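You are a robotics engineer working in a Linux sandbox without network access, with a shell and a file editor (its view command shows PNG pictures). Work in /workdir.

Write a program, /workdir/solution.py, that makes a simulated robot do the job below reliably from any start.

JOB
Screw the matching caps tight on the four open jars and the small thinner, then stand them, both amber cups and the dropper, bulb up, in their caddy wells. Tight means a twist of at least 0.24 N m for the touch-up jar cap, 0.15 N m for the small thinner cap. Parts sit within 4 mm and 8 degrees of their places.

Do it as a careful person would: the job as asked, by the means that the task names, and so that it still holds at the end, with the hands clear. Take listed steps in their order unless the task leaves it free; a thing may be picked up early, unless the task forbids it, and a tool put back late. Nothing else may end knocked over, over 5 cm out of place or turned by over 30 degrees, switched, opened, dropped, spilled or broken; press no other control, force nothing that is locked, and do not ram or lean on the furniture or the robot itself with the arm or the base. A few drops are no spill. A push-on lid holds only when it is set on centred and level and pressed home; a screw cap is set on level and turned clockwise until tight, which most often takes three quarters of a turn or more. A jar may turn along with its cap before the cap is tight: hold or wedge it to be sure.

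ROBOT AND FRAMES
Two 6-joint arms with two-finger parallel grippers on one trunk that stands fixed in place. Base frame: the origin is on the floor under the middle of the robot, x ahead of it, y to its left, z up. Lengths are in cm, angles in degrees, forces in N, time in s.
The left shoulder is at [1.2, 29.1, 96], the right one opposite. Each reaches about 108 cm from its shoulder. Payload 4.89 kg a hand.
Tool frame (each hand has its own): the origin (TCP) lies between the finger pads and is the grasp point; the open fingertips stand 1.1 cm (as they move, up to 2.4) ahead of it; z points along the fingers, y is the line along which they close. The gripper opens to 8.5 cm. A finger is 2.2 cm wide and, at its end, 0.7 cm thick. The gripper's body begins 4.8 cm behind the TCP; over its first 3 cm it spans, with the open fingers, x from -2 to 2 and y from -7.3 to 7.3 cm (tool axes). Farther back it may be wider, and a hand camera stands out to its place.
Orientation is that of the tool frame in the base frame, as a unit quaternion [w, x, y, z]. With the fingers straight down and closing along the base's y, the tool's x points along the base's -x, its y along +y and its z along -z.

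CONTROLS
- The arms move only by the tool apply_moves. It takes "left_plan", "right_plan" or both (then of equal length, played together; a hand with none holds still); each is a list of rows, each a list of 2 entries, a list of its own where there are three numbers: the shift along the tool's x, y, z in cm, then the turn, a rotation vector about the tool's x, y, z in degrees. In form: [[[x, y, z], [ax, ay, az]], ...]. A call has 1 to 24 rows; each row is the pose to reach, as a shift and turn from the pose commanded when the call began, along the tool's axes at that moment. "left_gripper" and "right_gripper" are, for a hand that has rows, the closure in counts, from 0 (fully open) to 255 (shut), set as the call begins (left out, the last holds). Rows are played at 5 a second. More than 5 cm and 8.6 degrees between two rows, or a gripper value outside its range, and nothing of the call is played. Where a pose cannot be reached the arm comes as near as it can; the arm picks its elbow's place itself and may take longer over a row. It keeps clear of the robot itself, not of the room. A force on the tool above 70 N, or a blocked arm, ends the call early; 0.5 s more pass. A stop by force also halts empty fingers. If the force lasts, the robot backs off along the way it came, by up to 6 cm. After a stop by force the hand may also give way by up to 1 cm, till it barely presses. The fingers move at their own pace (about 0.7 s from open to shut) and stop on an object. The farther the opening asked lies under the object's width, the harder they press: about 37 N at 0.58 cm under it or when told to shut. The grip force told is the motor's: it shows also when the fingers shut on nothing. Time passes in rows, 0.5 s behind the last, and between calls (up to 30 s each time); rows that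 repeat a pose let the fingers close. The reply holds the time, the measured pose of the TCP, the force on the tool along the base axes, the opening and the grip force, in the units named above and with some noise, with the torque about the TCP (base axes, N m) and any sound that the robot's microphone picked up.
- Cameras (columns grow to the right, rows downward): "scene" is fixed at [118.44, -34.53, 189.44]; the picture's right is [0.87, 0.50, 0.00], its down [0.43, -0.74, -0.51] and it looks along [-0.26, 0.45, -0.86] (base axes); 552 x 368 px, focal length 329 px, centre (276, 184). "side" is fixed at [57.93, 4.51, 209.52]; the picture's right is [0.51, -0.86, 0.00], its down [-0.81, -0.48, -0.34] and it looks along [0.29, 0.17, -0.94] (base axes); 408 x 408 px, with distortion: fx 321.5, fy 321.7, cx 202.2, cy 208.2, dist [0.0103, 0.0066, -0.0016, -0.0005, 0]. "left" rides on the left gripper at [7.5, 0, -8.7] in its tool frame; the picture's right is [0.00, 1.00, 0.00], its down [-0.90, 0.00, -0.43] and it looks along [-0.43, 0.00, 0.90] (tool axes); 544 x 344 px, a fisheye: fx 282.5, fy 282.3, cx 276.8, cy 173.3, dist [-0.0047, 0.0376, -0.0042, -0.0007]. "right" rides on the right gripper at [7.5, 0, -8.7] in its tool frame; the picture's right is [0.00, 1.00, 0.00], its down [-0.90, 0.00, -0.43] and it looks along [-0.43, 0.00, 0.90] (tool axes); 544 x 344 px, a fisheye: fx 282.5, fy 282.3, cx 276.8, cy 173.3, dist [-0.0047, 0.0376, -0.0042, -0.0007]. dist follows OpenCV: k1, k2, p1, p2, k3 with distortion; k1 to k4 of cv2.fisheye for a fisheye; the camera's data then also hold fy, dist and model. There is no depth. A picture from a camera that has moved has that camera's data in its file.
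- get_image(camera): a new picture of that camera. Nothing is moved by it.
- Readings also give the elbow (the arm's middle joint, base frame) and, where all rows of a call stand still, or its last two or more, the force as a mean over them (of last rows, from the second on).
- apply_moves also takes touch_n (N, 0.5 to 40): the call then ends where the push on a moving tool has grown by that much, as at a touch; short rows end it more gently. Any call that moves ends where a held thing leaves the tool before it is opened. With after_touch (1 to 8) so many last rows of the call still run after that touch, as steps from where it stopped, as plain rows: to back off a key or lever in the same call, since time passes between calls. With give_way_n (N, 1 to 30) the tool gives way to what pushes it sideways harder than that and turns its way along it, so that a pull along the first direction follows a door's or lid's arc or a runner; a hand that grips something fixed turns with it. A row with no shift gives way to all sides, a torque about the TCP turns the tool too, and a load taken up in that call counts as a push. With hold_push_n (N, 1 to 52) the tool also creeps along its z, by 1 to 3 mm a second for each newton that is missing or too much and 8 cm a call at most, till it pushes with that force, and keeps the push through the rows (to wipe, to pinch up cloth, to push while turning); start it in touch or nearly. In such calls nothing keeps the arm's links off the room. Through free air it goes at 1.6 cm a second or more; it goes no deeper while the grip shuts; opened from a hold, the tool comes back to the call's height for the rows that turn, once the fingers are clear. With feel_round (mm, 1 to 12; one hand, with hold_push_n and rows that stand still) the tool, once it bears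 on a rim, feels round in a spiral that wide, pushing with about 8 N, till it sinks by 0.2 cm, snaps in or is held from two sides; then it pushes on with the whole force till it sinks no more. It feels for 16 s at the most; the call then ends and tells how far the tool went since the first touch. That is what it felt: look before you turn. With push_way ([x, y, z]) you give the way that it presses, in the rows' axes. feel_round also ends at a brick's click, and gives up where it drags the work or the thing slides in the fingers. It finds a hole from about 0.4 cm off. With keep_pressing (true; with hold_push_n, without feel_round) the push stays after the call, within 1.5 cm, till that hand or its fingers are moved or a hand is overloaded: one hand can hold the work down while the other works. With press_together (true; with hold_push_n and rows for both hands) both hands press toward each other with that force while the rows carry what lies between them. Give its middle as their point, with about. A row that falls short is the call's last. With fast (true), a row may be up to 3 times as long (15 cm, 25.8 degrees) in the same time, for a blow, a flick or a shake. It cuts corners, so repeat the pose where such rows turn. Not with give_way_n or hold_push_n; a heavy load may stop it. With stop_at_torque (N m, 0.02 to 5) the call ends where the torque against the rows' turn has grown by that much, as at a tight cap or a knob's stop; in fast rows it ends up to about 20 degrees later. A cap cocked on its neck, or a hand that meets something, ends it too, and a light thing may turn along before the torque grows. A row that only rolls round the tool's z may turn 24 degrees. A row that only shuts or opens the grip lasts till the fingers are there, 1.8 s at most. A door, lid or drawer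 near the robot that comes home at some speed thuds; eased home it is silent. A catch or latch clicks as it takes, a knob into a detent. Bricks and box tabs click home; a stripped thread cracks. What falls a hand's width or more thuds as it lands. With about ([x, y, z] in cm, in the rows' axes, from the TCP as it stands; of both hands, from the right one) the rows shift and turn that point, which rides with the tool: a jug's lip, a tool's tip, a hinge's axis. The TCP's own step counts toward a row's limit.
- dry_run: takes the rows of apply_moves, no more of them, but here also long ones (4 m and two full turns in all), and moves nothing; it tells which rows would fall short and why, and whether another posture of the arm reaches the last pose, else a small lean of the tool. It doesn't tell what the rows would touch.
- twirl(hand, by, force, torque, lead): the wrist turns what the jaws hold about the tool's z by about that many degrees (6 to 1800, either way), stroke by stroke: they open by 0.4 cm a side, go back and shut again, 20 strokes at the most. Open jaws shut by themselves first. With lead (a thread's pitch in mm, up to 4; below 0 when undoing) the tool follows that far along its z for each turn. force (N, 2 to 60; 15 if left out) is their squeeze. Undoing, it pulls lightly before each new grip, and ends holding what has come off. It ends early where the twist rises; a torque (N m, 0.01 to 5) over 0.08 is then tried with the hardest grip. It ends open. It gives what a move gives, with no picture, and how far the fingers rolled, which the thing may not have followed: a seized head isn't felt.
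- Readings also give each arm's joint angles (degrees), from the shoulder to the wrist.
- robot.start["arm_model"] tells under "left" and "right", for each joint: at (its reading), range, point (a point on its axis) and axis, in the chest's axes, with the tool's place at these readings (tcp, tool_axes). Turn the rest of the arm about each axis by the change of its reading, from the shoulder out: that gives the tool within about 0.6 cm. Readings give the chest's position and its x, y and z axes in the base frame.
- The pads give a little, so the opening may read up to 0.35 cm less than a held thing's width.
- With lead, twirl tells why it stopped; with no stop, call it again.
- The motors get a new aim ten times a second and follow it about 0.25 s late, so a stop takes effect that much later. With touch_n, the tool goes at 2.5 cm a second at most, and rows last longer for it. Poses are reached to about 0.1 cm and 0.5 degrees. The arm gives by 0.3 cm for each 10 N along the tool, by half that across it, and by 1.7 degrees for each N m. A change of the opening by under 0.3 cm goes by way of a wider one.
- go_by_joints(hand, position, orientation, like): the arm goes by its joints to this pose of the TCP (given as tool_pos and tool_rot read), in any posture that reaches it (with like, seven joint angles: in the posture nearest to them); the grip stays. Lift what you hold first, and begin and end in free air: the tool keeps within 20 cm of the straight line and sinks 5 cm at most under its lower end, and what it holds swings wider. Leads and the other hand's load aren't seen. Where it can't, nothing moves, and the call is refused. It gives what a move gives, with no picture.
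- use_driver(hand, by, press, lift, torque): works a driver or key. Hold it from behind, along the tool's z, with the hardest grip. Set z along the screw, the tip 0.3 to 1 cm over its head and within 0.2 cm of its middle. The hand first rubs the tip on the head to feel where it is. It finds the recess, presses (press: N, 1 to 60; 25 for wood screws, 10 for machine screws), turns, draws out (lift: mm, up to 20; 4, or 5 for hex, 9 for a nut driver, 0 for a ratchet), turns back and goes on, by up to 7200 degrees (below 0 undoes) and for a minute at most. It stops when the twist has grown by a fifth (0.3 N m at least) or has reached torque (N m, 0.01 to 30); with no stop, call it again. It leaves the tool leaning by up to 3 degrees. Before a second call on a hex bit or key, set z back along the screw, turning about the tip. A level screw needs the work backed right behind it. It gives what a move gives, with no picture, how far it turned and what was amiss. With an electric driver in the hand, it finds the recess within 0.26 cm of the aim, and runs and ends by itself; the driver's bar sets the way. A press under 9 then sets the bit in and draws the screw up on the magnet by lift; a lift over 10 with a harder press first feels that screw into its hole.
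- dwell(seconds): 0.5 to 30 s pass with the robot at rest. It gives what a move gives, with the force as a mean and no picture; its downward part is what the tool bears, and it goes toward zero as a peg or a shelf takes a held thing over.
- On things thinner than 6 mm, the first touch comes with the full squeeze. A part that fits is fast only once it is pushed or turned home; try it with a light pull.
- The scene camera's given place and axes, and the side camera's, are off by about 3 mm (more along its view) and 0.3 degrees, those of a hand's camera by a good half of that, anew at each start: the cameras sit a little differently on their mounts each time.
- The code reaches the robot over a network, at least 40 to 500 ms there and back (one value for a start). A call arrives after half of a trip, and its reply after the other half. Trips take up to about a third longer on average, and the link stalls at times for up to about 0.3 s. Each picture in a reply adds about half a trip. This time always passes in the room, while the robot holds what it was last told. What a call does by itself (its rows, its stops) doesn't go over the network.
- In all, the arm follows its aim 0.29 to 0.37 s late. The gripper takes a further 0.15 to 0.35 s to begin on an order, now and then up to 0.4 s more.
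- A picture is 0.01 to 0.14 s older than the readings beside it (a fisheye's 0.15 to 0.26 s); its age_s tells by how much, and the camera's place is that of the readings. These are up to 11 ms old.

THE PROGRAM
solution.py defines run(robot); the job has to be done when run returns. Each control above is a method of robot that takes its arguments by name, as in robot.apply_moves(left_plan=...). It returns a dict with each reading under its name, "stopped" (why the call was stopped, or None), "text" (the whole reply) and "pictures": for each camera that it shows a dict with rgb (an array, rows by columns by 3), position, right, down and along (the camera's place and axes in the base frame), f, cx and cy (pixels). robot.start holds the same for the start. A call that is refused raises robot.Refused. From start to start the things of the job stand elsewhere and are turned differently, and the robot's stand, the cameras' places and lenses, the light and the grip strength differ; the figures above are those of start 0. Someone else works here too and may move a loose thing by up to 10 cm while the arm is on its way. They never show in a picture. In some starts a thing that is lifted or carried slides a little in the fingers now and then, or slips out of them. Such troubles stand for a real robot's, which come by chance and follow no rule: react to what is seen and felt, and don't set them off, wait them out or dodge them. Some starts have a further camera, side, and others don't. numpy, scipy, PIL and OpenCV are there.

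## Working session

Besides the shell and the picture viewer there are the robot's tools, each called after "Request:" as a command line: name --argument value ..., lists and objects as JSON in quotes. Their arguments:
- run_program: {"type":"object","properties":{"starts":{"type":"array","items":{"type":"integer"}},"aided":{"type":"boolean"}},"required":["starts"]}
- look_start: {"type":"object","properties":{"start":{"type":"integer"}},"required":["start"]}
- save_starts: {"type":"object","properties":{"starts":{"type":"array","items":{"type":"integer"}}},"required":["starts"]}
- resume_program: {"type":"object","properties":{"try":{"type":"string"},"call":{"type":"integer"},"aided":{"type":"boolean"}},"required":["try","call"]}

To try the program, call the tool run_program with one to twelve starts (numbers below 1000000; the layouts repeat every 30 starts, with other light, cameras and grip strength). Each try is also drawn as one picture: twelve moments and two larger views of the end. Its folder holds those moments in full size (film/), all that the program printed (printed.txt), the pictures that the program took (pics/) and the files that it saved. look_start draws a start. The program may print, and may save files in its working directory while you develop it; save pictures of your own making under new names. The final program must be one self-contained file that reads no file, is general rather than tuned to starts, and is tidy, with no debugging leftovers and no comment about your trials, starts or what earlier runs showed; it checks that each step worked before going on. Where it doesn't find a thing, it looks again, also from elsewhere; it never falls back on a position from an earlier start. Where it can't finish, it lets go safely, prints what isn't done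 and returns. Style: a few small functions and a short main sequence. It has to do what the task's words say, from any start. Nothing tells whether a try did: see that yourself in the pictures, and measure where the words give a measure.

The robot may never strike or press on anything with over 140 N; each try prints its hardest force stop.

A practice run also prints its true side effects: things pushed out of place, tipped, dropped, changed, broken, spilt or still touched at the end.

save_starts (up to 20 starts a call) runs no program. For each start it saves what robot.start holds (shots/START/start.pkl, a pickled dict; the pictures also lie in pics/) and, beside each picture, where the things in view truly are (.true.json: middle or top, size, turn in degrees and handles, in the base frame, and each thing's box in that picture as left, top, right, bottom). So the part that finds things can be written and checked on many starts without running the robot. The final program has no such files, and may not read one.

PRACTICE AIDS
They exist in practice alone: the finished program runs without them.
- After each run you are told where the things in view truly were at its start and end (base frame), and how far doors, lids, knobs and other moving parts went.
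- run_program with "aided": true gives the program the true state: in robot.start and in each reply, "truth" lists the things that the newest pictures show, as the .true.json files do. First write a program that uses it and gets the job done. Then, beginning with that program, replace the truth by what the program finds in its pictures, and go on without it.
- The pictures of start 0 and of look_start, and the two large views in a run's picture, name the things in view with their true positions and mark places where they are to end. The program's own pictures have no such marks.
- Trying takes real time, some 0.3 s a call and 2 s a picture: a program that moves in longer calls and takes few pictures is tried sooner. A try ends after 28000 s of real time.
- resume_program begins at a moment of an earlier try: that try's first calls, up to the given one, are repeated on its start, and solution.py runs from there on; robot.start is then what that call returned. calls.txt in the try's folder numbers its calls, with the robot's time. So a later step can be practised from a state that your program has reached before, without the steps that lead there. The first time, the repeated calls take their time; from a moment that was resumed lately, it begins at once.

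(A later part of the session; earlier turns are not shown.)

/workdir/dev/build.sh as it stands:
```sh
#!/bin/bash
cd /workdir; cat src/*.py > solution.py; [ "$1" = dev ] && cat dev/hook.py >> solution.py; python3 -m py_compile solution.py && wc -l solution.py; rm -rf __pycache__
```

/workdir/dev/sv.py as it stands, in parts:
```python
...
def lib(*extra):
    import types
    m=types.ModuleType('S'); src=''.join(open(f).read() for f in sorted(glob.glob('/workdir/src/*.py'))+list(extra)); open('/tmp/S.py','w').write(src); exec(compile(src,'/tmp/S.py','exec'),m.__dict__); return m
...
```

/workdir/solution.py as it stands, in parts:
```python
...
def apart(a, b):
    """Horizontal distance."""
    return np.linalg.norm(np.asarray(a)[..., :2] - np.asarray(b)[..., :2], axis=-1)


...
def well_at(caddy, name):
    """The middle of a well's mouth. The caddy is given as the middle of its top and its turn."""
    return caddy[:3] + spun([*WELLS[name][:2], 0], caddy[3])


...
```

Request:
run_program --starts '[200,201,202,203,204,205,206,207,208,209]' --aided false

```text
start 200: the program ran to its end; ended at 1026 s after 524 calls; force stops 0; side effects: none; picture: runs/024_start200/film.png
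truly, at the start (base frame, cm): paint caddy middle [85.9, 10.0, 75.2], turned -104.0 degrees; touch-up jar middle [81.7, 36.4, 76.4], turned 83.0 degrees; touch-up jar middle [75.7, 36.0, 76.4], turned -68.0 degrees; touch-up jar middle [72.8, 30.0, 76.4], turned -176.0 degrees; touch-up jar middle [94.5, 32.4, 76.4], turned -27.0 degrees; small thinner bottle middle [92.7, 25.7, 78.8], turned 22.0 degrees; amber measuring cup middle [89.7, -6.1, 75.9], turned -92.0 degrees; amber measuring cup middle [86.0, -20.5, 75.9], turned -146.0 degrees; paint dropper middle [73.5, 8.2, 74.5], turned -5.0 degrees; touch-up jar cap middle [81.5, -8.7, 74.8], turned 49.0 degrees; touch-up jar cap middle [78.8, -16.6, 74.8], turned 18.0 degrees; touch-up jar cap middle [89.8, -13.7, 74.8], turned -177.0 degrees; touch-up jar cap middle [72.9, -19.9, 74.8], turned 73.0 degrees; small thinner cap middle [72.0, -7.2, 74.8], turned -144.0 degrees
truly, at the end (base frame, cm): paint caddy middle [85.9, 10.0, 75.2], turned -104.0 degrees; touch-up jar middle [85.4, 17.4, 77.0], turned -81.0 degrees; touch-up jar middle [84.1, 12.8, 77.0], turned -2.0 degrees; touch-up jar middle [83.0, 8.3, 77.0], turned -102.0 degrees; touch-up jar middle [81.8, 3.5, 77.0], turned 54.0 degrees; small thinner bottle middle [90.3, 16.1, 79.4], turned 160.0 degrees; amber measuring cup middle [88.9, 10.4, 76.5], turned 31.0 degrees; amber measuring cup middle [87.7, 5.2, 76.5], turned -130.0 degrees; paint dropper middle [86.6, 1.2, 79.9], turned 42.0 degrees; touch-up jar cap middle [85.4, 17.4, 78.9], turned -23.0 degrees; touch-up jar cap middle [84.1, 12.8, 79.0], turned -154.0 degrees; touch-up jar cap middle [83.0, 8.3, 78.9], turned -45.0 degrees; touch-up jar cap middle [81.8, 3.5, 79.0],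 turned -55.0 degrees; small thinner cap middle [90.3, 16.1, 83.7], turned 102.0 degrees
truly, parts that move: kitchen scale tare button slides from 0 (shut) to 2 (open) mm: -0 at the start, -0 to -0 on the way, -0 at the end

start 201: the program ran to its end; ended at 1094 s after 618 calls; force stops 0; side effects: none; picture: runs/024_start201/film.png
truly, at the start (base frame, cm): paint caddy middle [89.1, 10.2, 75.2], turned -87.0 degrees; touch-up jar middle [89.6, 41.5, 76.4], turned 75.0 degrees; touch-up jar middle [84.3, 29.1, 76.4], turned -14.0 degrees; touch-up jar middle [77.7, 18.8, 76.4], turned -109.0 degrees; touch-up jar middle [94.1, 25.8, 76.4], turned -177.0 degrees; small thinner bottle middle [76.2, 31.4, 78.8], turned -90.0 degrees; amber measuring cup middle [102.4, 1.1, 75.9], turned -91.0 degrees; amber measuring cup middle [78.2, -20.9, 75.9], turned 124.0 degrees; paint dropper middle [78.5, 8.2, 74.5], turned -5.0 degrees; touch-up jar cap middle [94.1, -9.4, 74.8], turned -107.0 degrees; touch-up jar cap middle [88.5, -17.2, 74.8], turned 1.0 degrees; touch-up jar cap middle [79.5, -14.4, 74.8], turned 87.0 degrees; touch-up jar cap middle [77.5, -8.2, 74.8], turned -1.0 degrees; small thinner cap middle [78.8, -0.9, 74.8], turned 52.0 degrees
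truly, at the end (base frame, cm): paint caddy middle [89.1, 10.2, 75.2], turned -87.0 degrees; touch-up jar middle [86.4, 17.3, 77.0], turned 148.0 degrees; touch-up jar middle [86.6, 12.5, 77.0], turned 72.0 degrees; touch-up jar middle [87.0, 7.6, 77.0], turned -9.0 degrees; touch-up jar middle [87.1, 2.9, 77.0], turned -33.0 degrees; small thinner bottle middle [91.5, 17.3, 79.4], turned 45.0 degrees; amber measuring cup middle [92.0, 11.5, 76.5], turned -67.0 degrees; amber measuring cup middle [92.0, 6.3, 76.5], turned 114.0 degrees; paint dropper middle [92.6, 2.1, 79.9], turned 42.0 degrees; touch-up jar cap middle [86.4, 17.3, 78.9], turned 109.0 degrees; touch-up jar cap middle [86.6, 12.5, 79.0], turned -157.0 degrees; touch-up jar cap middle [87.0, 7.6, 78.9], turned -171.0 degrees; touch-up jar cap middle [87.1, 2.9, 79.0], turned -141.0 degrees; small thinner cap middle [91.5, 17.3, 83.7], turned -49.0 degrees
truly, parts that move: kitchen scale tare button slides from 0 (shut) to 2 (open) mm: -0 at the start, -0 to -0 on the way, -0 at the end

start 202: the program ran to its end; ended at 1004 s after 532 calls; force stops 0; side effects: none; picture: runs/024_start202/film.png
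truly, at the start (base frame, cm): paint caddy middle [88.7, 17.1, 75.2], turned -85.0 degrees; touch-up jar middle [86.0, 34.7, 76.4], turned -134.0 degrees; touch-up jar middle [78.4, 30.4, 76.4], turned -174.0 degrees; touch-up jar middle [92.6, 43.5, 76.4], turned -72.0 degrees; touch-up jar middle [81.0, 43.8, 76.4], turned -45.0 degrees; small thinner bottle middle [97.3, 35.8, 78.8], turned -139.0 degrees; amber measuring cup middle [101.5, 6.5, 75.9], turned -75.0 degrees; amber measuring cup middle [92.4, -12.0, 75.9], turned -84.0 degrees; paint dropper middle [78.5, 13.2, 74.5], turned -5.0 degrees; touch-up jar cap middle [76.8, -7.9, 74.8], turned -95.0 degrees; touch-up jar cap middle [84.3, -11.6, 74.8], turned -60.0 degrees; touch-up jar cap middle [76.2, 0.3, 74.8], turned 41.0 degrees; touch-up jar cap middle [77.4, -16.7, 74.8], turned 18.0 degrees; small thinner cap middle [86.1, -1.0, 74.8], turned -123.0 degrees
truly, at the end (base frame, cm): paint caddy middle [88.7, 17.1, 75.2], turned -85.0 degrees; touch-up jar middle [85.6, 24.0, 77.0], turned -53.0 degrees; touch-up jar middle [86.1, 19.3, 77.0], turned -86.0 degrees; touch-up jar middle [86.5, 14.3, 77.0], turned 59.0 degrees; touch-up jar middle [87.0, 9.7, 77.0], turned 87.0 degrees; small thinner bottle middle [90.9, 24.2, 79.4], turned -4.0 degrees; amber measuring cup middle [91.3, 18.6, 76.5], turned -128.0 degrees; amber measuring cup middle [91.8, 13.2, 76.5], turned -114.0 degrees; paint dropper middle [92.2, 8.9, 79.9], turned 46.0 degrees; touch-up jar cap middle [85.6, 24.0, 78.9], turned 83.0 degrees; touch-up jar cap middle [86.1, 19.3, 79.0], turned 136.0 degrees; touch-up jar cap middle [86.5, 14.3, 78.9], turned -127.0 degrees; touch-up jar cap middle [87.0, 9.7, 79.0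], turned -113.0 degrees; small thinner cap middle [90.9, 24.2, 83.7], turned 114.0 degrees
truly, parts that move: kitchen scale tare button slides from 0 (shut) to 2 (open) mm: -0 at the start, -0 to -0 on the way, -0 at the end

start 203: the program ran to its end; ended at 1084 s after 614 calls; force stops 0; side effects: none; picture: runs/024_start203/film.png
truly, at the start (base frame, cm): paint caddy middle [83.7, 6.5, 75.2], turned -96.0 degrees; touch-up jar middle [91.0, 27.8, 76.4], turned 72.0 degrees; touch-up jar middle [82.0, 21.2, 76.4], turned 86.0 degrees; touch-up jar middle [75.0, 30.8, 76.4], turned -104.0 degrees; touch-up jar middle [83.6, 29.4, 76.4], turned 33.0 degrees; small thinner bottle middle [85.3, 38.5, 78.8], turned 12.0 degrees; amber measuring cup middle [94.5, 1.7, 75.9], turned -87.0 degrees; amber measuring cup middle [89.0, -16.8, 75.9], turned 172.0 degrees; paint dropper middle [73.5, 8.2, 74.5], turned -5.0 degrees; touch-up jar cap middle [78.1, -9.5, 74.8], turned 165.0 degrees; touch-up jar cap middle [72.6, -11.8, 74.8], turned 84.0 degrees; touch-up jar cap middle [86.9, -24.8, 74.8], turned -33.0 degrees; touch-up jar cap middle [72.2, -21.3, 74.8], turned 30.0 degrees; small thinner cap middle [72.0, -3.2, 74.8], turned -86.0 degrees; left model wing middle [98.2, -12.0, 74.7], turned -90.0 degrees
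truly, at the end (base frame, cm): paint caddy middle [83.7, 6.5, 75.2], turned -96.0 degrees; touch-up jar middle [82.1, 13.8, 77.0], turned 153.0 degrees; touch-up jar middle [81.5, 9.3, 77.0], turned 176.0 degrees; touch-up jar middle [81.0, 4.4, 77.0], turned -19.0 degrees; touch-up jar middle [80.6, -0.4, 77.0], turned 140.0 degrees; small thinner bottle middle [87.3, 13.1, 79.4], turned 136.0 degrees; amber measuring cup middle [86.0, 2.1, 76.5], turned -175.0 degrees; amber measuring cup middle [86.7, 7.3, 76.5], turned -114.0 degrees; paint dropper middle [85.5, -2.2, 79.9], turned -5.0 degrees; touch-up jar cap middle [82.1, 13.8, 78.9], turned -13.0 degrees; touch-up jar cap middle [81.5, 9.3, 79.0], turned -99.0 degrees; touch-up jar cap middle [81.0, 4.4, 78.9], turned 57.0 degrees; touch-up jar cap middle [80.6, -0.4, 79.0], turned -82.0 degrees; small thinner cap middle [87.3, 13.1, 83.7], turned 136.0 degrees
truly, parts that move: kitchen scale tare button slides from 0 (shut) to 2 (open) mm: -0 at the start, -0 to -0 on the way, -0 at the end
Setback: the fingers did not close on the thinner cap.

start 204: the program ran to its end; ended at 1114 s after 574 calls; force stops 0; side effects: none; picture: runs/024_start204/film.png
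truly, at the start (base frame, cm): paint caddy middle [80.3, 2.7, 75.2], turned -88.0 degrees; touch-up jar middle [69.5, 23.5, 76.4], turned 180.0 degrees; touch-up jar middle [68.3, 35.9, 76.4], turned -79.0 degrees; touch-up jar middle [79.0, 20.5, 76.4], turned -43.0 degrees; touch-up jar middle [81.7, 30.8, 76.4], turned -155.0 degrees; small thinner bottle middle [92.6, -3.2, 78.8], turned 180.0 degrees; amber measuring cup middle [82.0, -14.0, 75.9], turned -98.0 degrees; amber measuring cup middle [75.2, -25.5, 75.9], turned -118.0 degrees; paint dropper middle [68.5, 3.2, 74.5], turned -5.0 degrees; touch-up jar cap middle [69.8, -11.7, 74.8], turned 28.0 degrees; touch-up jar cap middle [69.3, 16.7, 74.8], turned -61.0 degrees; touch-up jar cap middle [84.9, -26.6, 74.8], turned -47.0 degrees; touch-up jar cap middle [75.4, -18.7, 74.8], turned 103.0 degrees; small thinner cap middle [67.7, -18.8, 74.8], turned 156.0 degrees; paint stirrer middle [91.4, 40.4, 74.2], turned -92.0 degrees; paint stirrer middle [95.1, 41.4, 74.2], turned -86.0 degrees
truly, at the end (base frame, cm): paint caddy middle [80.3, 2.7, 75.2], turned -88.0 degrees; touch-up jar middle [77.8, 9.8, 77.0], turned -55.0 degrees; touch-up jar middle [77.9, 5.0, 77.0], turned 8.0 degrees; touch-up jar middle [78.0, 0.4, 77.0], turned 15.0 degrees; touch-up jar middle [78.2, -4.6, 77.0], turned -8.0 degrees; small thinner bottle middle [83.0, 9.8, 79.4], turned -23.0 degrees; amber measuring cup middle [83.2, -1.3, 76.5], turned -89.0 degrees; amber measuring cup middle [83.2, 4.1, 76.5], turned -54.0 degrees; paint dropper middle [83.4, -5.6, 79.9], turned 39.0 degrees; touch-up jar cap middle [77.8, 9.8, 78.9], turned -135.0 degrees; touch-up jar cap middle [77.9, 5.0, 79.0], turned 172.0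 degrees; touch-up jar cap middle [78.0, 0.4, 78.9], turned 115.0 degrees; touch-up jar cap middle [78.2, -4.6, 79.0], turned 79.0 degrees; small thinner cap middle [83.0, 9.8, 83.7], turned 38.0 degrees
truly, parts that move: kitchen scale tare button slides from 0 (shut) to 2 (open) mm: -0 at the start, -0 to -0 on the way, -0 at the end
Setback: the fingers did not close on the red cap.

start 205: the program ran to its end; ended at 1383 s after 643 calls; force stops 0; side effects: none; picture: runs/024_start205/film.png
truly, at the start (base frame, cm): paint caddy middle [78.2, 6.8, 75.2], turned -94.0 degrees; touch-up jar middle [79.6, 36.9, 76.4], turned 177.0 degrees; touch-up jar middle [67.4, 40.1, 76.4], turned -158.0 degrees; touch-up jar middle [70.9, 24.9, 76.4], turned -47.0 degrees; touch-up jar middle [93.3, 31.8, 76.4], turned 13.0 degrees; small thinner bottle middle [78.5, 29.9, 78.8], turned 82.0 degrees; amber measuring cup middle [84.7, -9.9, 75.9], turned -80.0 degrees; amber measuring cup middle [79.5, -16.8, 75.9], turned -1.0 degrees; paint dropper middle [68.5, 8.2, 74.5], turned -5.0 degrees; touch-up jar cap middle [82.3, -23.4, 74.8], turned 6.0 degrees; touch-up jar cap middle [76.5, -10.0, 74.8], turned 56.0 degrees; touch-up jar cap middle [66.5, -17.3, 74.8], turned 147.0 degrees; touch-up jar cap middle [72.7, -21.7, 74.8], turned 107.0 degrees; small thinner cap middle [85.5, 23.0, 74.8], turned -105.0 degrees; left model wing middle [93.2, -12.0, 74.7], turned -90.0 degrees; kitchen scale tare button middle [101.8, -16.1, 75.9], slid to -0.0 (shut 0.0, open 0.2)
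truly, at the end (base frame, cm): paint caddy middle [78.2, 6.8, 75.2], turned -94.0 degrees; touch-up jar middle [76.4, 14.2, 77.0], turned -159.0 degrees; touch-up jar middle [76.0, 9.4, 77.0], turned -87.0 degrees; touch-up jar middle [75.6, 4.6, 77.0], turned 44.0 degrees; touch-up jar middle [75.4, -0.1, 77.0], turned 148.0 degrees; small thinner bottle middle [81.7, 13.6, 79.4], turned -100.0 degrees; amber measuring cup middle [80.9, 2.4, 76.5], turned -72.0 degrees; amber measuring cup middle [81.1, 7.7, 76.5], turned 55.0 degrees; paint dropper middle [80.5, -1.8, 79.9], turned 41.0 degrees; touch-up jar cap middle [76.4, 14.2, 78.9], turned -82.0 degrees; touch-up jar cap middle [76.0, 9.4, 79.0], turned -132.0 degrees; touch-up jar cap middle [75.6, 4.6, 78.9], turned -36.0 degrees; touch-up jar cap middle [75.4, -0.1, 79.0], turned -9.0 degrees; small thinner cap middle [81.7, 13.6, 83.7], turned 160.0 degrees
truly, parts that move: kitchen scale tare button slides from 0 (shut) to 2 (open) mm: -0 at the start, -0 to -0 on the way, -0 at the end
Setback: the black jar slipped out of the fingers.
Setback: the thinner slipped out of the fingers.
Setback: the left hand did not arrive: stopped in row 2 (left hand): the held thing left the tool; the commanded pose is now the measured one.

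start 206: the program ran to its end; ended at 1019 s after 503 calls; force stops 0; side effects: none; picture: runs/024_start206/film.png
truly, at the start (base frame, cm): paint caddy middle [83.8, 18.0, 75.2], turned -90.0 degrees; touch-up jar middle [78.4, 32.4, 76.4], turned 128.0 degrees; touch-up jar middle [89.2, 36.6, 76.4], turned -128.0 degrees; touch-up jar middle [78.3, 49.9, 76.4], turned -37.0 degrees; touch-up jar middle [95.9, 11.5, 76.4], turned 33.0 degrees; small thinner bottle middle [84.6, 43.3, 78.8], turned 158.0 degrees; amber measuring cup middle [89.7, -1.4, 75.9], turned -90.0 degrees; amber measuring cup middle [89.1, -10.2, 75.9], turned -6.0 degrees; paint dropper middle [73.5, 18.2, 74.5], turned -5.0 degrees; touch-up jar cap middle [81.2, -5.2, 74.8], turned 104.0 degrees; touch-up jar cap middle [79.7, 3.2, 74.8], turned -106.0 degrees; touch-up jar cap middle [73.9, 0.5, 74.8], turned -66.0 degrees; touch-up jar cap middle [75.2, -6.8, 74.8], turned 54.0 degrees; small thinner cap middle [74.0, 6.7, 74.8], turned 152.0 degrees; art brush middle [99.0, 27.0, 74.5], turned -82.0 degrees
truly, at the end (base frame, cm): paint caddy middle [83.8, 18.0, 75.2], turned -90.0 degrees; touch-up jar middle [81.5, 25.3, 77.0], turned -162.0 degrees; touch-up jar middle [81.4, 20.5, 77.0], turned -28.0 degrees; touch-up jar middle [81.4, 15.7, 77.0], turned 58.0 degrees; touch-up jar middle [81.5, 10.8, 77.0], turned -112.0 degrees; small thinner bottle middle [86.7, 25.1, 79.4], turned -73.0 degrees; amber measuring cup middle [86.7, 13.8, 76.5], turned -156.0 degrees; amber measuring cup middle [86.6, 19.2, 76.5], turned 41.0 degrees; paint dropper middle [86.7, 9.6, 79.9], turned 10.0 degrees; touch-up jar cap middle [81.5, 25.3, 78.9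], turned -84.0 degrees; touch-up jar cap middle [81.4, 20.5, 79.0], turned 87.0 degrees; touch-up jar cap middle [81.4, 15.7, 78.9], turned 117.0 degrees; touch-up jar cap middle [81.5, 10.8, 79.0], turned -3.0 degrees; small thinner cap middle [86.7, 25.1, 83.7], turned -33.0 degrees
truly, parts that move: kitchen scale tare button slides from 0 (shut) to 2 (open) mm: -0 at the start, -0 to -0 on the way, -0 at the end

start 207: the program ran to its end; ended at 1056 s after 529 calls; force stops 0; side effects: none; picture: runs/024_start207/film.png
truly, at the start (base frame, cm): paint caddy middle [88.8, 3.0, 75.2], turned -90.0 degrees; touch-up jar middle [79.9, 23.9, 76.4], turned 75.0 degrees; touch-up jar middle [95.5, 33.6, 76.4], turned 98.0 degrees; touch-up jar middle [86.0, 20.9, 76.4], turned -93.0 degrees; touch-up jar middle [86.1, 27.4, 76.4], turned 7.0 degrees; small thinner bottle middle [94.2, 26.6, 78.8], turned -19.0 degrees; amber measuring cup middle [91.3, -12.4, 75.9], turned 91.0 degrees; amber measuring cup middle [94.1, -20.9, 75.9], turned 110.0 degrees; paint dropper middle [78.5, 3.2, 74.5], turned -5.0 degrees; touch-up jar cap middle [78.3, -15.9, 74.8], turned -130.0 degrees; touch-up jar cap middle [78.5, 17.3, 74.8], turned 21.0 degrees; touch-up jar cap middle [78.4, -8.7, 74.8], turned 133.0 degrees; touch-up jar cap middle [84.7, -23.7, 74.8], turned 160.0 degrees; small thinner cap middle [89.4, -29.9, 74.8], turned 54.0 degrees
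truly, at the end (base frame, cm): paint caddy middle [88.8, 3.0, 75.2], turned -90.0 degrees; touch-up jar middle [86.5, 10.2, 77.0], turned 156.0 degrees; touch-up jar middle [86.3, 5.4, 77.0], turned 53.0 degrees; touch-up jar middle [86.4, 0.6, 77.0], turned -1.0 degrees; touch-up jar middle [86.4, -4.2, 77.0], turned 99.0 degrees; small thinner bottle middle [91.6, 9.9, 79.4], turned 113.0 degrees; amber measuring cup middle [91.7, -1.1, 76.5], turned 98.0 degrees; amber measuring cup middle [91.7, 4.1, 76.5], turned 171.0 degrees; paint dropper middle [91.6, -5.5, 79.9], turned 38.0 degrees; touch-up jar cap middle [86.5, 10.2, 78.9], turned 22.0 degrees; touch-up jar cap middle [86.3, 5.4, 79.0], turned 119.0 degrees; touch-up jar cap middle [86.4, 0.6, 78.9], turned -49.0 degrees; touch-up jar cap middle [86.4, -4.2, 79.0], turned 1.0 degrees; small thinner cap middle [91.6, 9.9, 83.7], turned -72.0 degrees
truly, parts that move: kitchen scale tare button slides from 0 (shut) to 2 (open) mm: -0 at the start, -0 to -0 on the way, -0 at the end

start 208: the program ran to its end; ended at 1003 s after 511 calls; force stops 0; side effects: none; picture: runs/024_start208/film.png
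truly, at the start (base frame, cm): paint caddy middle [63.8, 3.0, 75.2], turned -90.0 degrees; touch-up jar middle [56.6, 17.5, 76.4], turned -68.0 degrees; touch-up jar middle [63.1, 27.1, 76.4], turned -3.0 degrees; touch-up jar middle [81.6, 27.0, 76.4], turned -86.0 degrees; touch-up jar middle [71.8, 17.5, 76.4], turned -12.0 degrees; small thinner bottle middle [58.3, 37.2, 78.8], turned 125.0 degrees; amber measuring cup middle [57.4, -11.9, 75.9], turned 173.0 degrees; amber measuring cup middle [65.8, -18.8, 75.9], turned -8.0 degrees; paint dropper middle [53.5, 3.2, 74.5], turned -5.0 degrees; touch-up jar cap middle [57.6, -24.7, 74.8], turned 42.0 degrees; touch-up jar cap middle [50.9, -24.4, 74.8], turned 41.0 degrees; touch-up jar cap middle [58.3, -18.4, 74.8], turned -24.0 degrees; touch-up jar cap middle [73.5, 1.0, 74.8], turned 6.0 degrees; small thinner cap middle [75.6, -4.8, 74.8], turned -18.0 degrees; art brush middle [79.0, 12.0, 74.5], turned -82.0 degrees; left model wing middle [78.2, -17.0, 74.7], turned -90.0 degrees
truly, at the end (base frame, cm): paint caddy middle [63.8, 3.0, 75.2], turned -90.0 degrees; touch-up jar middle [61.5, 10.2, 77.0], turned 16.0 degrees; touch-up jar middle [61.4, 5.4, 77.0], turned 90.0 degrees; touch-up jar middle [61.5, 0.7, 77.0], turned 9.0 degrees; touch-up jar middle [61.4, -4.4, 77.0], turned 141.0 degrees; small thinner bottle middle [66.6, 9.9, 79.4], turned -120.0 degrees; amber measuring cup middle [66.8, 4.2, 76.5], turned 166.0 degrees; amber measuring cup middle [66.6, -1.3, 76.5], turned 3.0 degrees; paint dropper middle [66.6, -5.5, 79.9], turned -6.0 degrees; touch-up jar cap middle [61.5, 10.2, 78.9], turned 178.0 degrees; touch-up jar cap middle [61.4, 5.4, 79.0], turned -124.0 degrees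; touch-up jar cap middle [61.5, 0.7, 78.9], turned 165.0 degrees; touch-up jar cap middle [61.4, -4.4, 79.0], turned -115.0 degrees; small thinner cap middle [66.6, 9.9, 83.7], turned -166.0 degrees; paint stirrer middle [76.4, 40.4, 74.2], turned -92.0 degrees; paint stirrer middle [80.1, 41.4, 74.2], turned -86.0 degrees
truly, parts that move: kitchen scale tare button slides from 0 (shut) to 2 (open) mm: -0 at the start, -0 to -0 on the way, -0 at the end
Setback: the fingers did not close on the thinner cap.

start 209: the program ran to its end; ended at 1033 s after 520 calls; force stops 0; side effects: none; picture: runs/024_start209/film.png
truly, at the start (base frame, cm): paint caddy middle [83.8, 3.0, 75.2], turned -90.0 degrees; touch-up jar middle [74.6, 25.3, 76.4], turned 89.0 degrees; touch-up jar middle [83.3, 33.5, 76.4], turned 106.0 degrees; touch-up jar middle [73.4, 17.2, 76.4], turned -174.0 degrees; touch-up jar middle [82.0, 23.8, 76.4], turned -59.0 degrees; small thinner bottle middle [94.4, 27.4, 78.8], turned -174.0 degrees; amber measuring cup middle [93.6, -4.2, 75.9], turned -2.0 degrees; amber measuring cup middle [73.9, -23.6, 75.9], turned -89.0 degrees; paint dropper middle [73.5, 3.2, 74.5], turned -5.0 degrees; touch-up jar cap middle [88.9, -13.7, 74.8], turned -84.0 degrees; touch-up jar cap middle [72.7, -10.7, 74.8], turned 14.0 degrees; touch-up jar cap middle [87.9, -21.1, 74.8], turned -17.0 degrees; touch-up jar cap middle [81.3, -18.1, 74.8], turned -104.0 degrees; small thinner cap middle [93.2, 2.8, 74.8], turned -135.0 degrees
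truly, at the end (base frame, cm): paint caddy middle [83.8, 3.0, 75.2], turned -90.0 degrees; touch-up jar middle [81.3, 10.1, 77.0], turned 169.0 degrees; touch-up jar middle [81.3, 5.3, 77.0], turned -163.0 degrees; touch-up jar middle [81.5, 0.5, 77.0], turned -110.0 degrees; touch-up jar middle [81.4, -4.1, 77.0], turned 82.0 degrees; small thinner bottle middle [86.5, 10.1, 79.4], turned -44.0 degrees; amber measuring cup middle [86.6, 4.2, 76.5], turned 50.0 degrees; amber measuring cup middle [86.6, -1.3, 76.5], turned -74.0 degrees; paint dropper middle [86.7, -5.5, 79.9], turned 39.0 degrees; touch-up jar cap middle [81.3, 10.1, 78.9], turned 58.0 degrees; touch-up jar cap middle [81.3, 5.3, 79.0], turned -144.0 degrees; touch-up jar cap middle [81.5, 0.5, 78.9], turned 134.0 degrees; touch-up jar cap middle [81.4, -4.1, 79.0], turned 107.0 degrees; small thinner cap middle [86.5, 10.1, 83.7], turned 109.0 degrees
truly, parts that move: kitchen scale tare button slides from 0 (shut) to 2 (open) mm: -0 at the start, -0 to -0 on the way, -0 at the end
```

```bash
cd /workdir && ls runs/024_start205 runs/024_start205/film && ls runs/024_start205/pics | head -5 && sed -n 1,5p runs/024_start205/calls.txt && sed -n 60,110p runs/024_start205/calls.txt | cut -c1-220; cat dev/final.py
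```

```text
runs/024_start205:
calls.txt
film
film.png
pics
printed.txt
solution.py

runs/024_start205/film:
00_0s.png
01_29s.png
02_97s.png
03_143s.png
04_228s.png
05_316s.png
06_490s.png
07_674s.png
08_830s.png
09_972s.png
10_1216s.png
11_1383s.png
000_left.json
000_left.png
000_right.json
000_right.png
000_scene.json
1 0.2 s get_image
2 0.8 s get_image
3 4.5 s apply_moves
4 6.7 s apply_moves
5 7.1 s get_image
60 135.3 s apply_moves
61 136.7 s apply_moves
62 138.1 s apply_moves
63 139.5 s apply_moves
64 141.3 s apply_moves
65 143.1 s apply_moves
66 145.9 s apply_moves
67 148.9 s apply_moves
68 153.0 s apply_moves
69 155.7 s apply_moves
70 157.8 s apply_moves
71 159.5 s apply_moves
72 160.9 s apply_moves
73 162.5 s apply_moves
74 167.3 s apply_moves
75 167.7 s get_image
76 170.2 s apply_moves
77 172.1 s apply_moves
78 174.7 s apply_moves
79 177.1 s apply_moves
80 178.3 s apply_moves
81 179.9 s apply_moves
82 181.5 s apply_moves
83 183.3 s apply_moves
84 187.5 s apply_moves
85 190.2 s apply_moves
86 192.1 s apply_moves
87 194.3 s apply_moves
88 195.9 s apply_moves
89 197.5 s apply_moves
90 200.6 s apply_moves
91 201.0 s get_image
92 202.9 s apply_moves
93 206.1 s apply_moves
94 208.8 s apply_moves
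95 211.0 s apply_moves
96 212.3 s apply_moves
97 214.5 s apply_moves
98 216.1 s apply_moves
99 220.3 s apply_moves
100 220.7 s get_image
101 222.7 s apply_moves
102 224.9 s apply_moves
103 227.8 s apply_moves
104 229.7 s apply_moves
105 231.8 s apply_moves
106 234.1 s apply_moves
107 236.3 s apply_moves
108 238.5 s apply_moves
109 240.7 s apply_moves
110 242.6 s apply_moves
"""final.py pattern: offsets of the stowed things from their wells, from the last truth seen"""
import sys; sys.path.insert(0,'dev')
from sv import *
S=lib()
for d in sorted(glob.glob(f'runs/{sys.argv[1]}_start*')):
    T={}
    for f in sorted(glob.glob(d+'/shot_*.pkl'))[-14:]:
        s=pickle.load(open(f,'rb'))
        for t in s['truth'] or []: T[t['name'],tuple(np.round(t['centre'],0))]=t
    c=s['caddy']; cad=[t for t in T.values() if 'caddy' in t['name']][0]; out=[]
    for n in S.WELLS:
        w=S.well_at(c,n); t=min((t for t in T.values() if 'cap' not in t['name'] and 'caddy' not in t['name']),key=lambda t:S.apart(t['centre'],w))
        out.append(f"{n[:4]} {S.apart(t['centre'],w):.2f}/{t.get('tilt')}")
    print(d[5:],'caddy',np.round(c[:2]-cad['centre'][:2],2),' '.join(out))
```

View /workdir/runs/024_start205/film.png

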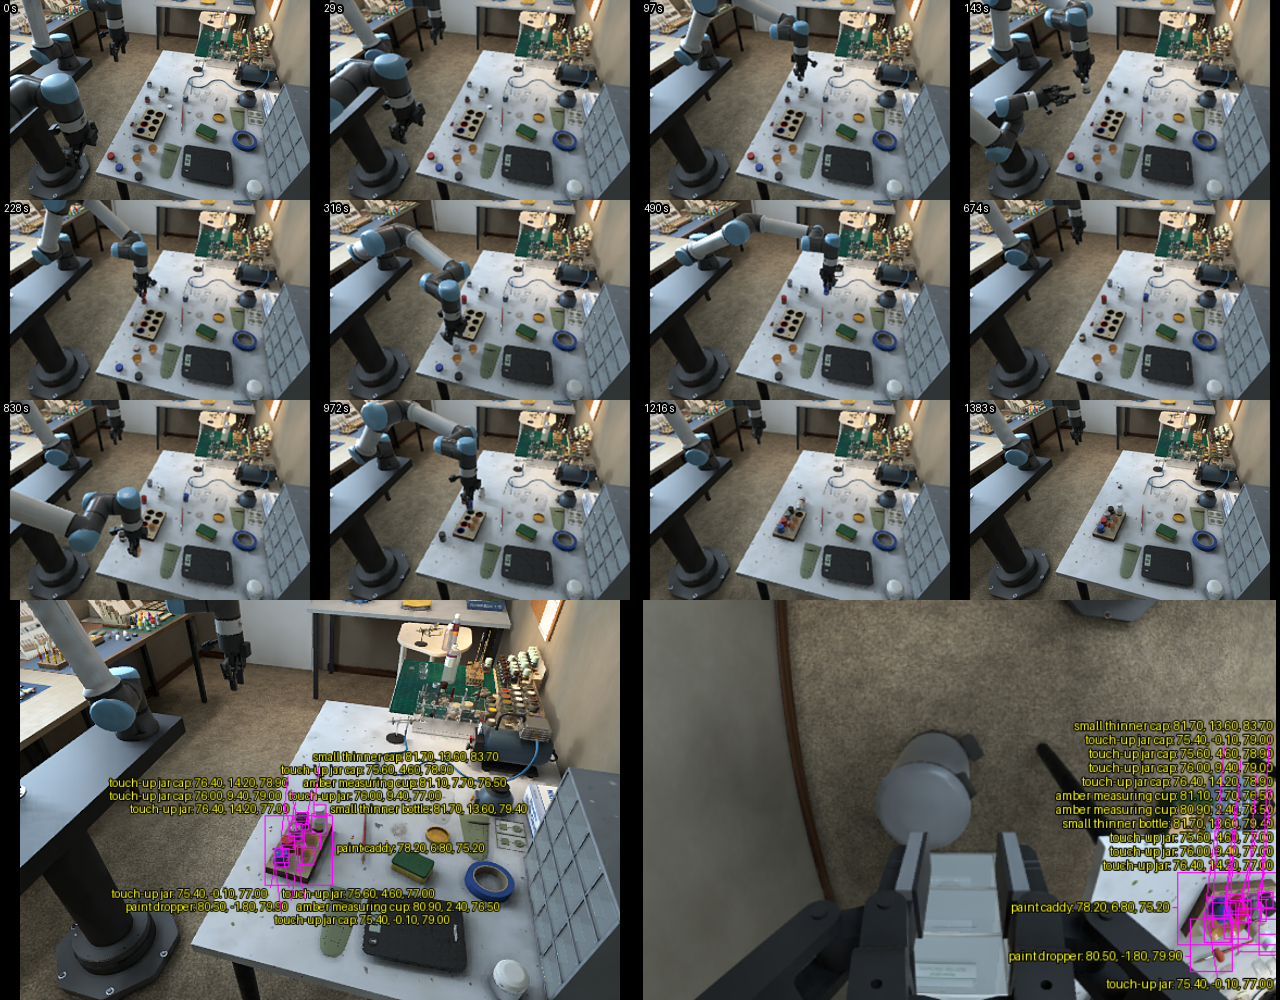

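```bash
cd /workdir && cp solution.py dev/solution_024.py && cp -r src dev/src_024 && cat > dev/ends.py <<'E'
"""stdin: start cx cy turn | x y (4 jars, thinner, 2 cups, dropper)"""
import sys; sys.path.insert(0,'dev')
from sv import *
S=lib()
for l in sys.stdin:
    v=[float(x) for x in l.replace(',',' ').split()]
    c=np.array([v[1],v[2],76.4,v[3]+90]); P=np.reshape(v[4:],(8,2)); W={n:S.well_at(c,n) for n in S.WELLS}
    names=[min(W,key=lambda n:S.apart(W[n],p)) for p in P]
    print(int(v[0]),' '.join(f'{n[:4]} {S.apart(W[n],p):.2f}' for n,p in zip(names,P)))
E
python3 dev/ends.py <<'E'
200 85.9 10.0 -104 85.4 17.4 84.1 12.8 83.0 8.3 81.8 3.5 90.3 16.1 88.9 10.4 87.7 5.2 86.6 1.2
201 89.1 10.2 -87 86.4 17.3 86.6 12.5 87.0 7.6 87.1 2.9 91.5 17.3 92.0 11.5 92.0 6.3 92.6 2.1
202 88.7 17.1 -85 85.6 24.0 86.1 19.3 86.5 14.3 87.0 9.7 90.9 24.2 91.3 18.6 91.8 13.2 92.2 8.9
203 83.7 6.5 -96 82.1 13.8 81.5 9.3 81.0 4.4 80.6 -0.4 87.3 13.1 86.0 2.1 86.7 7.3 85.5 -2.2
204 80.3 2.7 -88 77.8 9.8 77.9 5.0 78.0 0.4 78.2 -4.6 83.0 9.8 83.2 -1.3 83.2 4.1 83.4 -5.6
205 78.2 6.8 -94 76.4 14.2 76.0 9.4 75.6 4.6 75.4 -0.1 81.7 13.6 80.9 2.4 81.1 7.7 80.5 -1.8
206 83.8 18.0 -90 81.5 25.3 81.4 20.5 81.4 15.7 81.5 10.8 86.7 25.1 86.7 13.8 86.6 19.2 86.7 9.6
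207 88.8 3.0 -90 86.5 10.2 86.3 5.4 86.4 0.6 86.4 -4.2 91.6 9.9 91.7 -1.1 91.7 4.1 91.6 -5.5
208 63.8 3.0 -90 61.5 10.2 61.4 5.4 61.5 0.7 61.4 -4.4 66.6 9.9 66.8 4.2 66.6 -1.3 66.6 -5.5
209 83.8 3.0 -90 81.3 10.1 81.3 5.3 81.5 0.5 81.4 -4.1 86.5 10.1 86.6 4.2 86.6 -1.3 86.7 -5.5
E
cat dev/mont.py; for s in 200 205; do ls runs/024_start$s/pics | tail -6; done
```

```text
200 blac 0.23 silv 0.13 red  0.06 blue 0.07 thin 0.03 seco 0.08 firs 0.13 drop 0.07
201 blac 0.11 silv 0.06 red  0.21 blue 0.07 thin 0.05 seco 0.19 firs 0.19 drop 0.33
202 blac 0.10 silv 0.03 red  0.19 blue 0.09 thin 0.13 seco 0.10 firs 0.07 drop 0.04
203 blac 0.16 silv 0.15 red  0.05 blue 0.08 thin 0.13 firs 0.09 seco 0.14 drop 0.09
204 blac 0.19 silv 0.12 red  0.20 blue 0.08 thin 0.17 firs 0.12 seco 0.20 drop 0.04
205 blac 0.12 silv 0.06 red  0.04 blue 0.19 thin 0.24 firs 0.22 seco 0.10 drop 0.11
206 blac 0.15 silv 0.09 red  0.11 blue 0.13 thin 0.15 firs 0.12 seco 0.02 drop 0.12
207 blac 0.13 silv 0.07 red  0.03 blue 0.04 thin 0.11 firs 0.17 seco 0.15 drop 0.07
208 blac 0.13 silv 0.03 red  0.17 blue 0.17 thin 0.11 seco 0.22 firs 0.08 drop 0.07
209 blac 0.15 silv 0.13 red  0.16 blue 0.13 thin 0.12 seco 0.02 firs 0.08 drop 0.14
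import sys,cv2,numpy as np
out=sys.argv[1]; cols=int(sys.argv[2]); sc=float(sys.argv[3]); fs=sys.argv[4:]
ims=[]
for f in fs:
    im=cv2.imread(f); im=cv2.resize(im,None,fx=sc,fy=sc,interpolation=cv2.INTER_CUBIC if sc>1 else cv2.INTER_AREA)
    cv2.putText(im,f.split('/')[-1][:-4],(3,14),0,0.45,(0,255,255),1); ims.append(im)
H=max(i.shape[0] for i in ims);W=max(i.shape[1] for i in ims)
ims=[cv2.copyMakeBorder(i,0,H-i.shape[0],0,W-i.shape[1],0) for i in ims]
while len(ims)%cols: ims.append(ims[0]*0)
cv2.imwrite(out,np.vstack([np.hstack(ims[i:i+cols]) for i in range(0,len(ims),cols)]))
570_right.json
570_right.png
572_right.json
572_right.png
574_right.json
574_right.png
697_right.json
697_right.png
699_right.json
699_right.png
701_right.json
701_right.png
```

```bash
cd /workdir && cat > dev/endpics.py <<'E'
import sys,glob,json,cv2,numpy as np
ims=[]
for d in sorted(glob.glob(f'runs/{sys.argv[1]}_start*')):
    fs=sorted(glob.glob(d+'/pics/*_right.png'))[-3:-2]
    im=cv2.imread(fs[0])[10:200,140:430]; im=cv2.resize(im,None,fx=1.5,fy=1.5,interpolation=cv2.INTER_CUBIC)
    cv2.putText(im,d.split('start')[-1],(3,16),0,0.6,(0,0,255),2); ims.append(im)
while len(ims)%3: ims.append(ims[0]*0)
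cv2.imwrite('/tmp/ends.png',np.vstack([np.hstack(ims[i:i+3]) for i in range(0,len(ims),3)]))
E
python3 dev/endpics.py 024
```

```text
(no output)
```

View /tmp/ends.png

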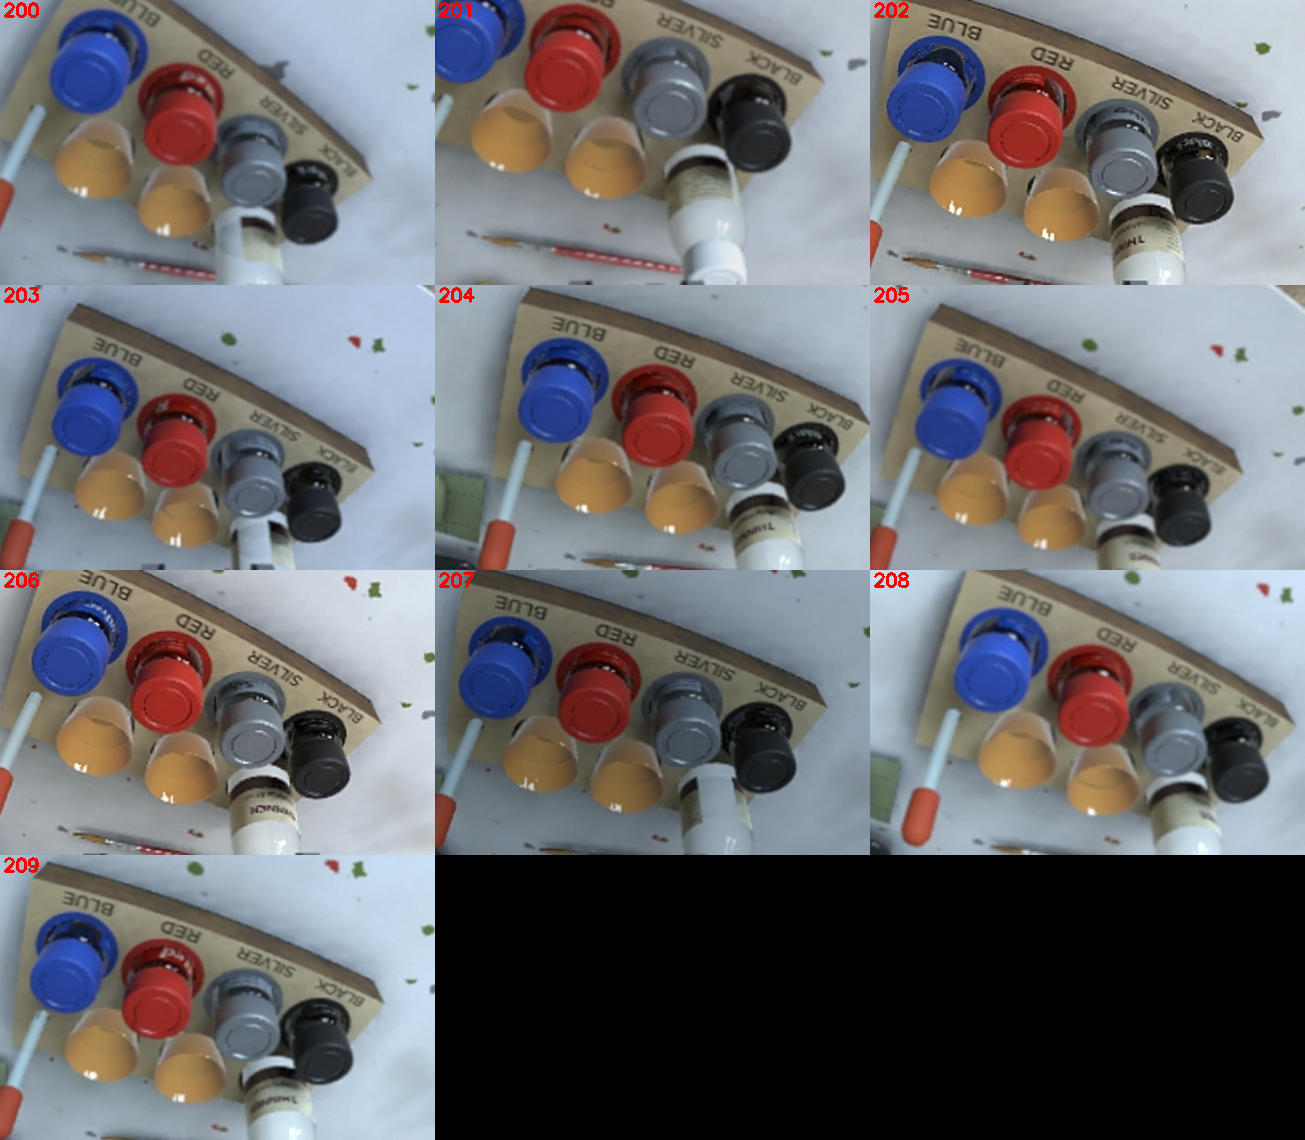

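```bash
cd /workdir && dev/build.sh dev
```

```text
1463 solution.py
```

Request:
run_program --starts '[205]' --aided true

```text
start 205: the program ran to its end; ended at 1084 s after 511 calls; force stops 0; side effects: none; picture: runs/025_start205/film.png
truly, at the start (base frame, cm): paint caddy middle [78.2, 6.8, 75.2], turned -94.0 degrees; touch-up jar middle [79.6, 36.9, 76.4], turned 177.0 degrees; touch-up jar middle [67.4, 40.1, 76.4], turned -158.0 degrees; touch-up jar middle [70.9, 24.9, 76.4], turned -47.0 degrees; touch-up jar middle [93.3, 31.8, 76.4], turned 13.0 degrees; small thinner bottle middle [78.5, 29.9, 78.8], turned 82.0 degrees; amber measuring cup middle [84.7, -9.9, 75.9], turned -80.0 degrees; amber measuring cup middle [79.5, -16.8, 75.9], turned -1.0 degrees; paint dropper middle [68.5, 8.2, 74.5], turned -5.0 degrees; touch-up jar cap middle [82.3, -23.4, 74.8], turned 6.0 degrees; touch-up jar cap middle [76.5, -10.0, 74.8], turned 56.0 degrees; touch-up jar cap middle [66.5, -17.3, 74.8], turned 147.0 degrees; touch-up jar cap middle [72.7, -21.7, 74.8], turned 107.0 degrees; small thinner cap middle [85.5, 23.0, 74.8], turned -105.0 degrees; left model wing middle [93.2, -12.0, 74.7], turned -90.0 degrees; kitchen scale tare button middle [101.8, -16.1, 75.9], slid to -0.0 (shut 0.0, open 0.2)
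truly, at the end (base frame, cm): paint caddy middle [78.2, 6.8, 75.2], turned -94.0 degrees; touch-up jar middle [76.3, 14.2, 77.0], turned -95.0 degrees; touch-up jar middle [75.9, 9.3, 77.0], turned -88.0 degrees; touch-up jar middle [75.6, 4.6, 77.0], turned 43.0 degrees; touch-up jar middle [75.3, -0.3, 77.0], turned 144.0 degrees; small thinner bottle middle [81.5, 13.5, 79.4], turned -144.0 degrees; amber measuring cup middle [81.2, 7.8, 76.5], turned -38.0 degrees; amber measuring cup middle [80.9, 2.3, 76.5], turned 12.0 degrees; paint dropper middle [80.5, -1.8, 79.9], turned 42.0 degrees; touch-up jar cap middle [76.3, 14.2, 78.9], turned -42.0 degrees; touch-up jar cap middle [75.9, 9.3, 79.0], turned -112.0 degrees; touch-up jar cap middle [75.6, 4.6, 78.9], turned -18.0 degrees; touch-up jar cap middle [75.3, -0.3, 79.0], turned -22.0 degrees; small thinner cap middle [81.5, 13.5, 83.7], turned 87.0 degrees
truly, parts that move: kitchen scale tare button slides from 0 (shut) to 2 (open) mm: -0 at the start, -0 to -0 on the way, -0 at the end
clock 1084.1 surveys 2 dabs 23 twists ['0.26', '0.44', '0.40', '0.39', '0.46']
```

```bash
cd /workdir && dev/build.sh && cmp solution.py dev/solution_024.py && echo same_as_024; cat runs/024_start205/printed.txt; grep -v "s apply_moves$\|s get_image$" runs/024_start205/calls.txt | head; awk '{printf "%s:%s%s ", $1,$2,($4=="get_image"?"P":"")} END{print ""}' runs/024_start205/calls.txt | tr ' ' '\n' | sed -n 440,643p | tr '\n' ' '
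```

```text
1391 solution.py
same_as_024
Setback: the black jar slipped out of the fingers.
Setback: the thinner slipped out of the fingers.
Setback: the left hand did not arrive: stopped in row 2 (left hand): the held thing left the tool; the commanded pose is now the measured one.
440:968.4 441:971.6 442:972.0P 443:974.0 444:976.5 445:979.2 446:981.6 447:983.8 448:985.6 449:987.4 450:989.8 451:991.4 452:993.0 453:995.1 454:995.6P 455:998.3 456:998.7P 457:1000.6 458:1002.4 459:1005.1 460:1007.3 461:1009.7 462:1011.2 463:1014.2 464:1014.6P 465:1016.6 466:1019.2 467:1021.9 468:1024.1 469:1026.2 470:1028.0 471:1029.8 472:1032.7 473:1034.3 474:1035.9 475:1037.9 476:1038.3P 477:1041.3 478:1041.7P 479:1043.6 480:1045.4 481:1048.0 482:1050.2 483:1051.4 484:1053.0 485:1054.6 486:1058.0 487:1058.3P 488:1060.3 489:1062.9 490:1065.5 491:1067.9 492:1070.1 493:1071.9 494:1073.7 495:1076.2 496:1077.6 497:1079.2 498:1081.2 499:1081.6P 500:1084.6 501:1085.0P 502:1086.8 503:1088.6 504:1091.2 505:1093.6 506:1096.0 507:1097.6 508:1100.8 509:1101.2P 510:1103.2 511:1105.7 512:1108.4 513:1110.6 514:1112.8 515:1114.6 516:1116.4 517:1119.2 518:1120.8 519:1122.4 520:1124.6 521:1124.9P 522:1128.1 523:1128.5P 524:1130.3 525:1131.6 526:1134.3 527:1136.7 528:1138.3 529:1140.0 530:1141.2 531:1143.0 532:1143.5P 533:1145.7 534:1146.1P 535:1148.3 536:1148.7P 537:1150.9 538:1151.3P 539:1153.2 540:1153.6P 541:1156.2 542:1156.6P 543:1159.2 544:1159.6P 545:1163.1 546:1165.5 547:1165.9P 548:1168.0 549:1168.4P 550:1170.7 551:1171.0P 552:1173.1 553:1173.5P 554:1175.6 555:1176.0P 556:1178.7 557:1179.1P 558:1181.6 559:1182.0P 560:1215.6 561:1218.2 562:1218.6P 563:1223.2 564:1226.2 565:1228.9 566:1231.3 567:1233.5 568:1235.1 569:1237.6 570:1241.7 571:1244.5 572:1246.6 573:1248.8 574:1250.6 575:1252.2 576:1256.1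 577:1256.5P 578:1261.8 579:1264.8 580:1267.5 581:1269.9 582:1271.8 583:1273.4 584:1277.8 585:1282.0 586:1284.6 587:1286.7 588:1288.7 589:1290.3 590:1292.0 591:1294.4 592:1294.8P 593:1296.6 594:1297.8 595:1300.5 596:1302.9 597:1305.1 598:1306.7 599:1308.9 600:1309.3P 601:1311.3 602:1313.9 603:1316.6 604:1318.8 605:1321.0 606:1322.9 607:1324.7 608:1327.3 609:1328.9 610:1330.5 611:1332.3 612:1332.7P 613:1335.1 614:1335.5P 615:1337.7 616:1338.0P 617:1340.2 618:1340.6P 619:1342.8 620:1343.1P 621:1345.1 622:1345.6P 623:1348.2 624:1348.6P 625:1351.2 626:1351.6P 627:1355.3 628:1357.5 629:1357.9P 630:1360.2 631:1360.6P 632:1362.8 633:1363.3P 634:1365.5 635:1365.9P 636:1368.0 637:1368.4P 638:1371.0 639:1371.3P 640:1373.9 641:1374.3P 642:1378.9 643:1382.3 
```

```bash
cd /workdir && ls runs/024_start205/pics/*.png | sed 's/.*pics.//; s/.png//' | tr '\n' ' '; cat runs/024_start205/pics/701_right.json | head -c 700
```

```text
000_left 000_right 000_scene 000_side 001_side 002_scene 006_left 008_left 011_left 013_left 016_left 018_left 021_left 025_right 027_right 030_right 032_right 035_right 037_right 040_right 044_left 055_left 096_left 115_left 126_left 174_left 183_left 223_right 241_left 250_left 293_left 302_left 305_left 307_left 309_left 311_left 313_left 315_left 318_right 320_right 322_right 324_right 327_right 329_right 331_right 335_left 352_right 360_right 396_right 405_right 418_right 420_right 429_right 442_right 445_left 462_right 471_right 484_right 487_left 496_left 508_left 510_left 518_left 531_left 533_left 542_left 555_left 557_left 565_left 577_left 579_left 589_left 591_left 593_left 595_left 597_left 599_left 601_left 604_right 606_right 608_right 610_right 612_right 614_right 616_right 620_left 635_left 651_left 659_left 671_left 673_left 675_left 677_left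 679_left 681_left 683_left 686_left 689_right 691_right 693_right 695_right 697_right 699_right 701_right {"position": [74.27, 6.43, 100.61], "right": [-0.0751, -0.9972, -0.0025], "down": [-0.981, 0.0735, 0.1792], "along": [-0.1785, 0.016, -0.9838], "f": 282.5, "cx": 276.8, "cy": 173.3, "fy": 282.3, "dist": [-0.0047, 0.0376, -0.0042, -0.0007], "model": "fisheye", "age_s": 0.235}
```

```bash
cd /workdir && cat > solution.py <<'E'
def run(robot):
    def show(r):
        print([l[:170] for l in r['text'].split('\n') if not l.startswith(('right_','chest','left_joint','left_elbow','left joints','right joints'))])
        print([(t['name'],t['centre'],t.get('tilt')) for t in r.get('truth') or [] if 'thinner' in t['name']])
    show(robot.start)
    show(robot.get_image(camera='left'))
    show(robot.dwell(seconds=1))
    show(robot.get_image(camera='left'))
E
```

```text
(no output)
```

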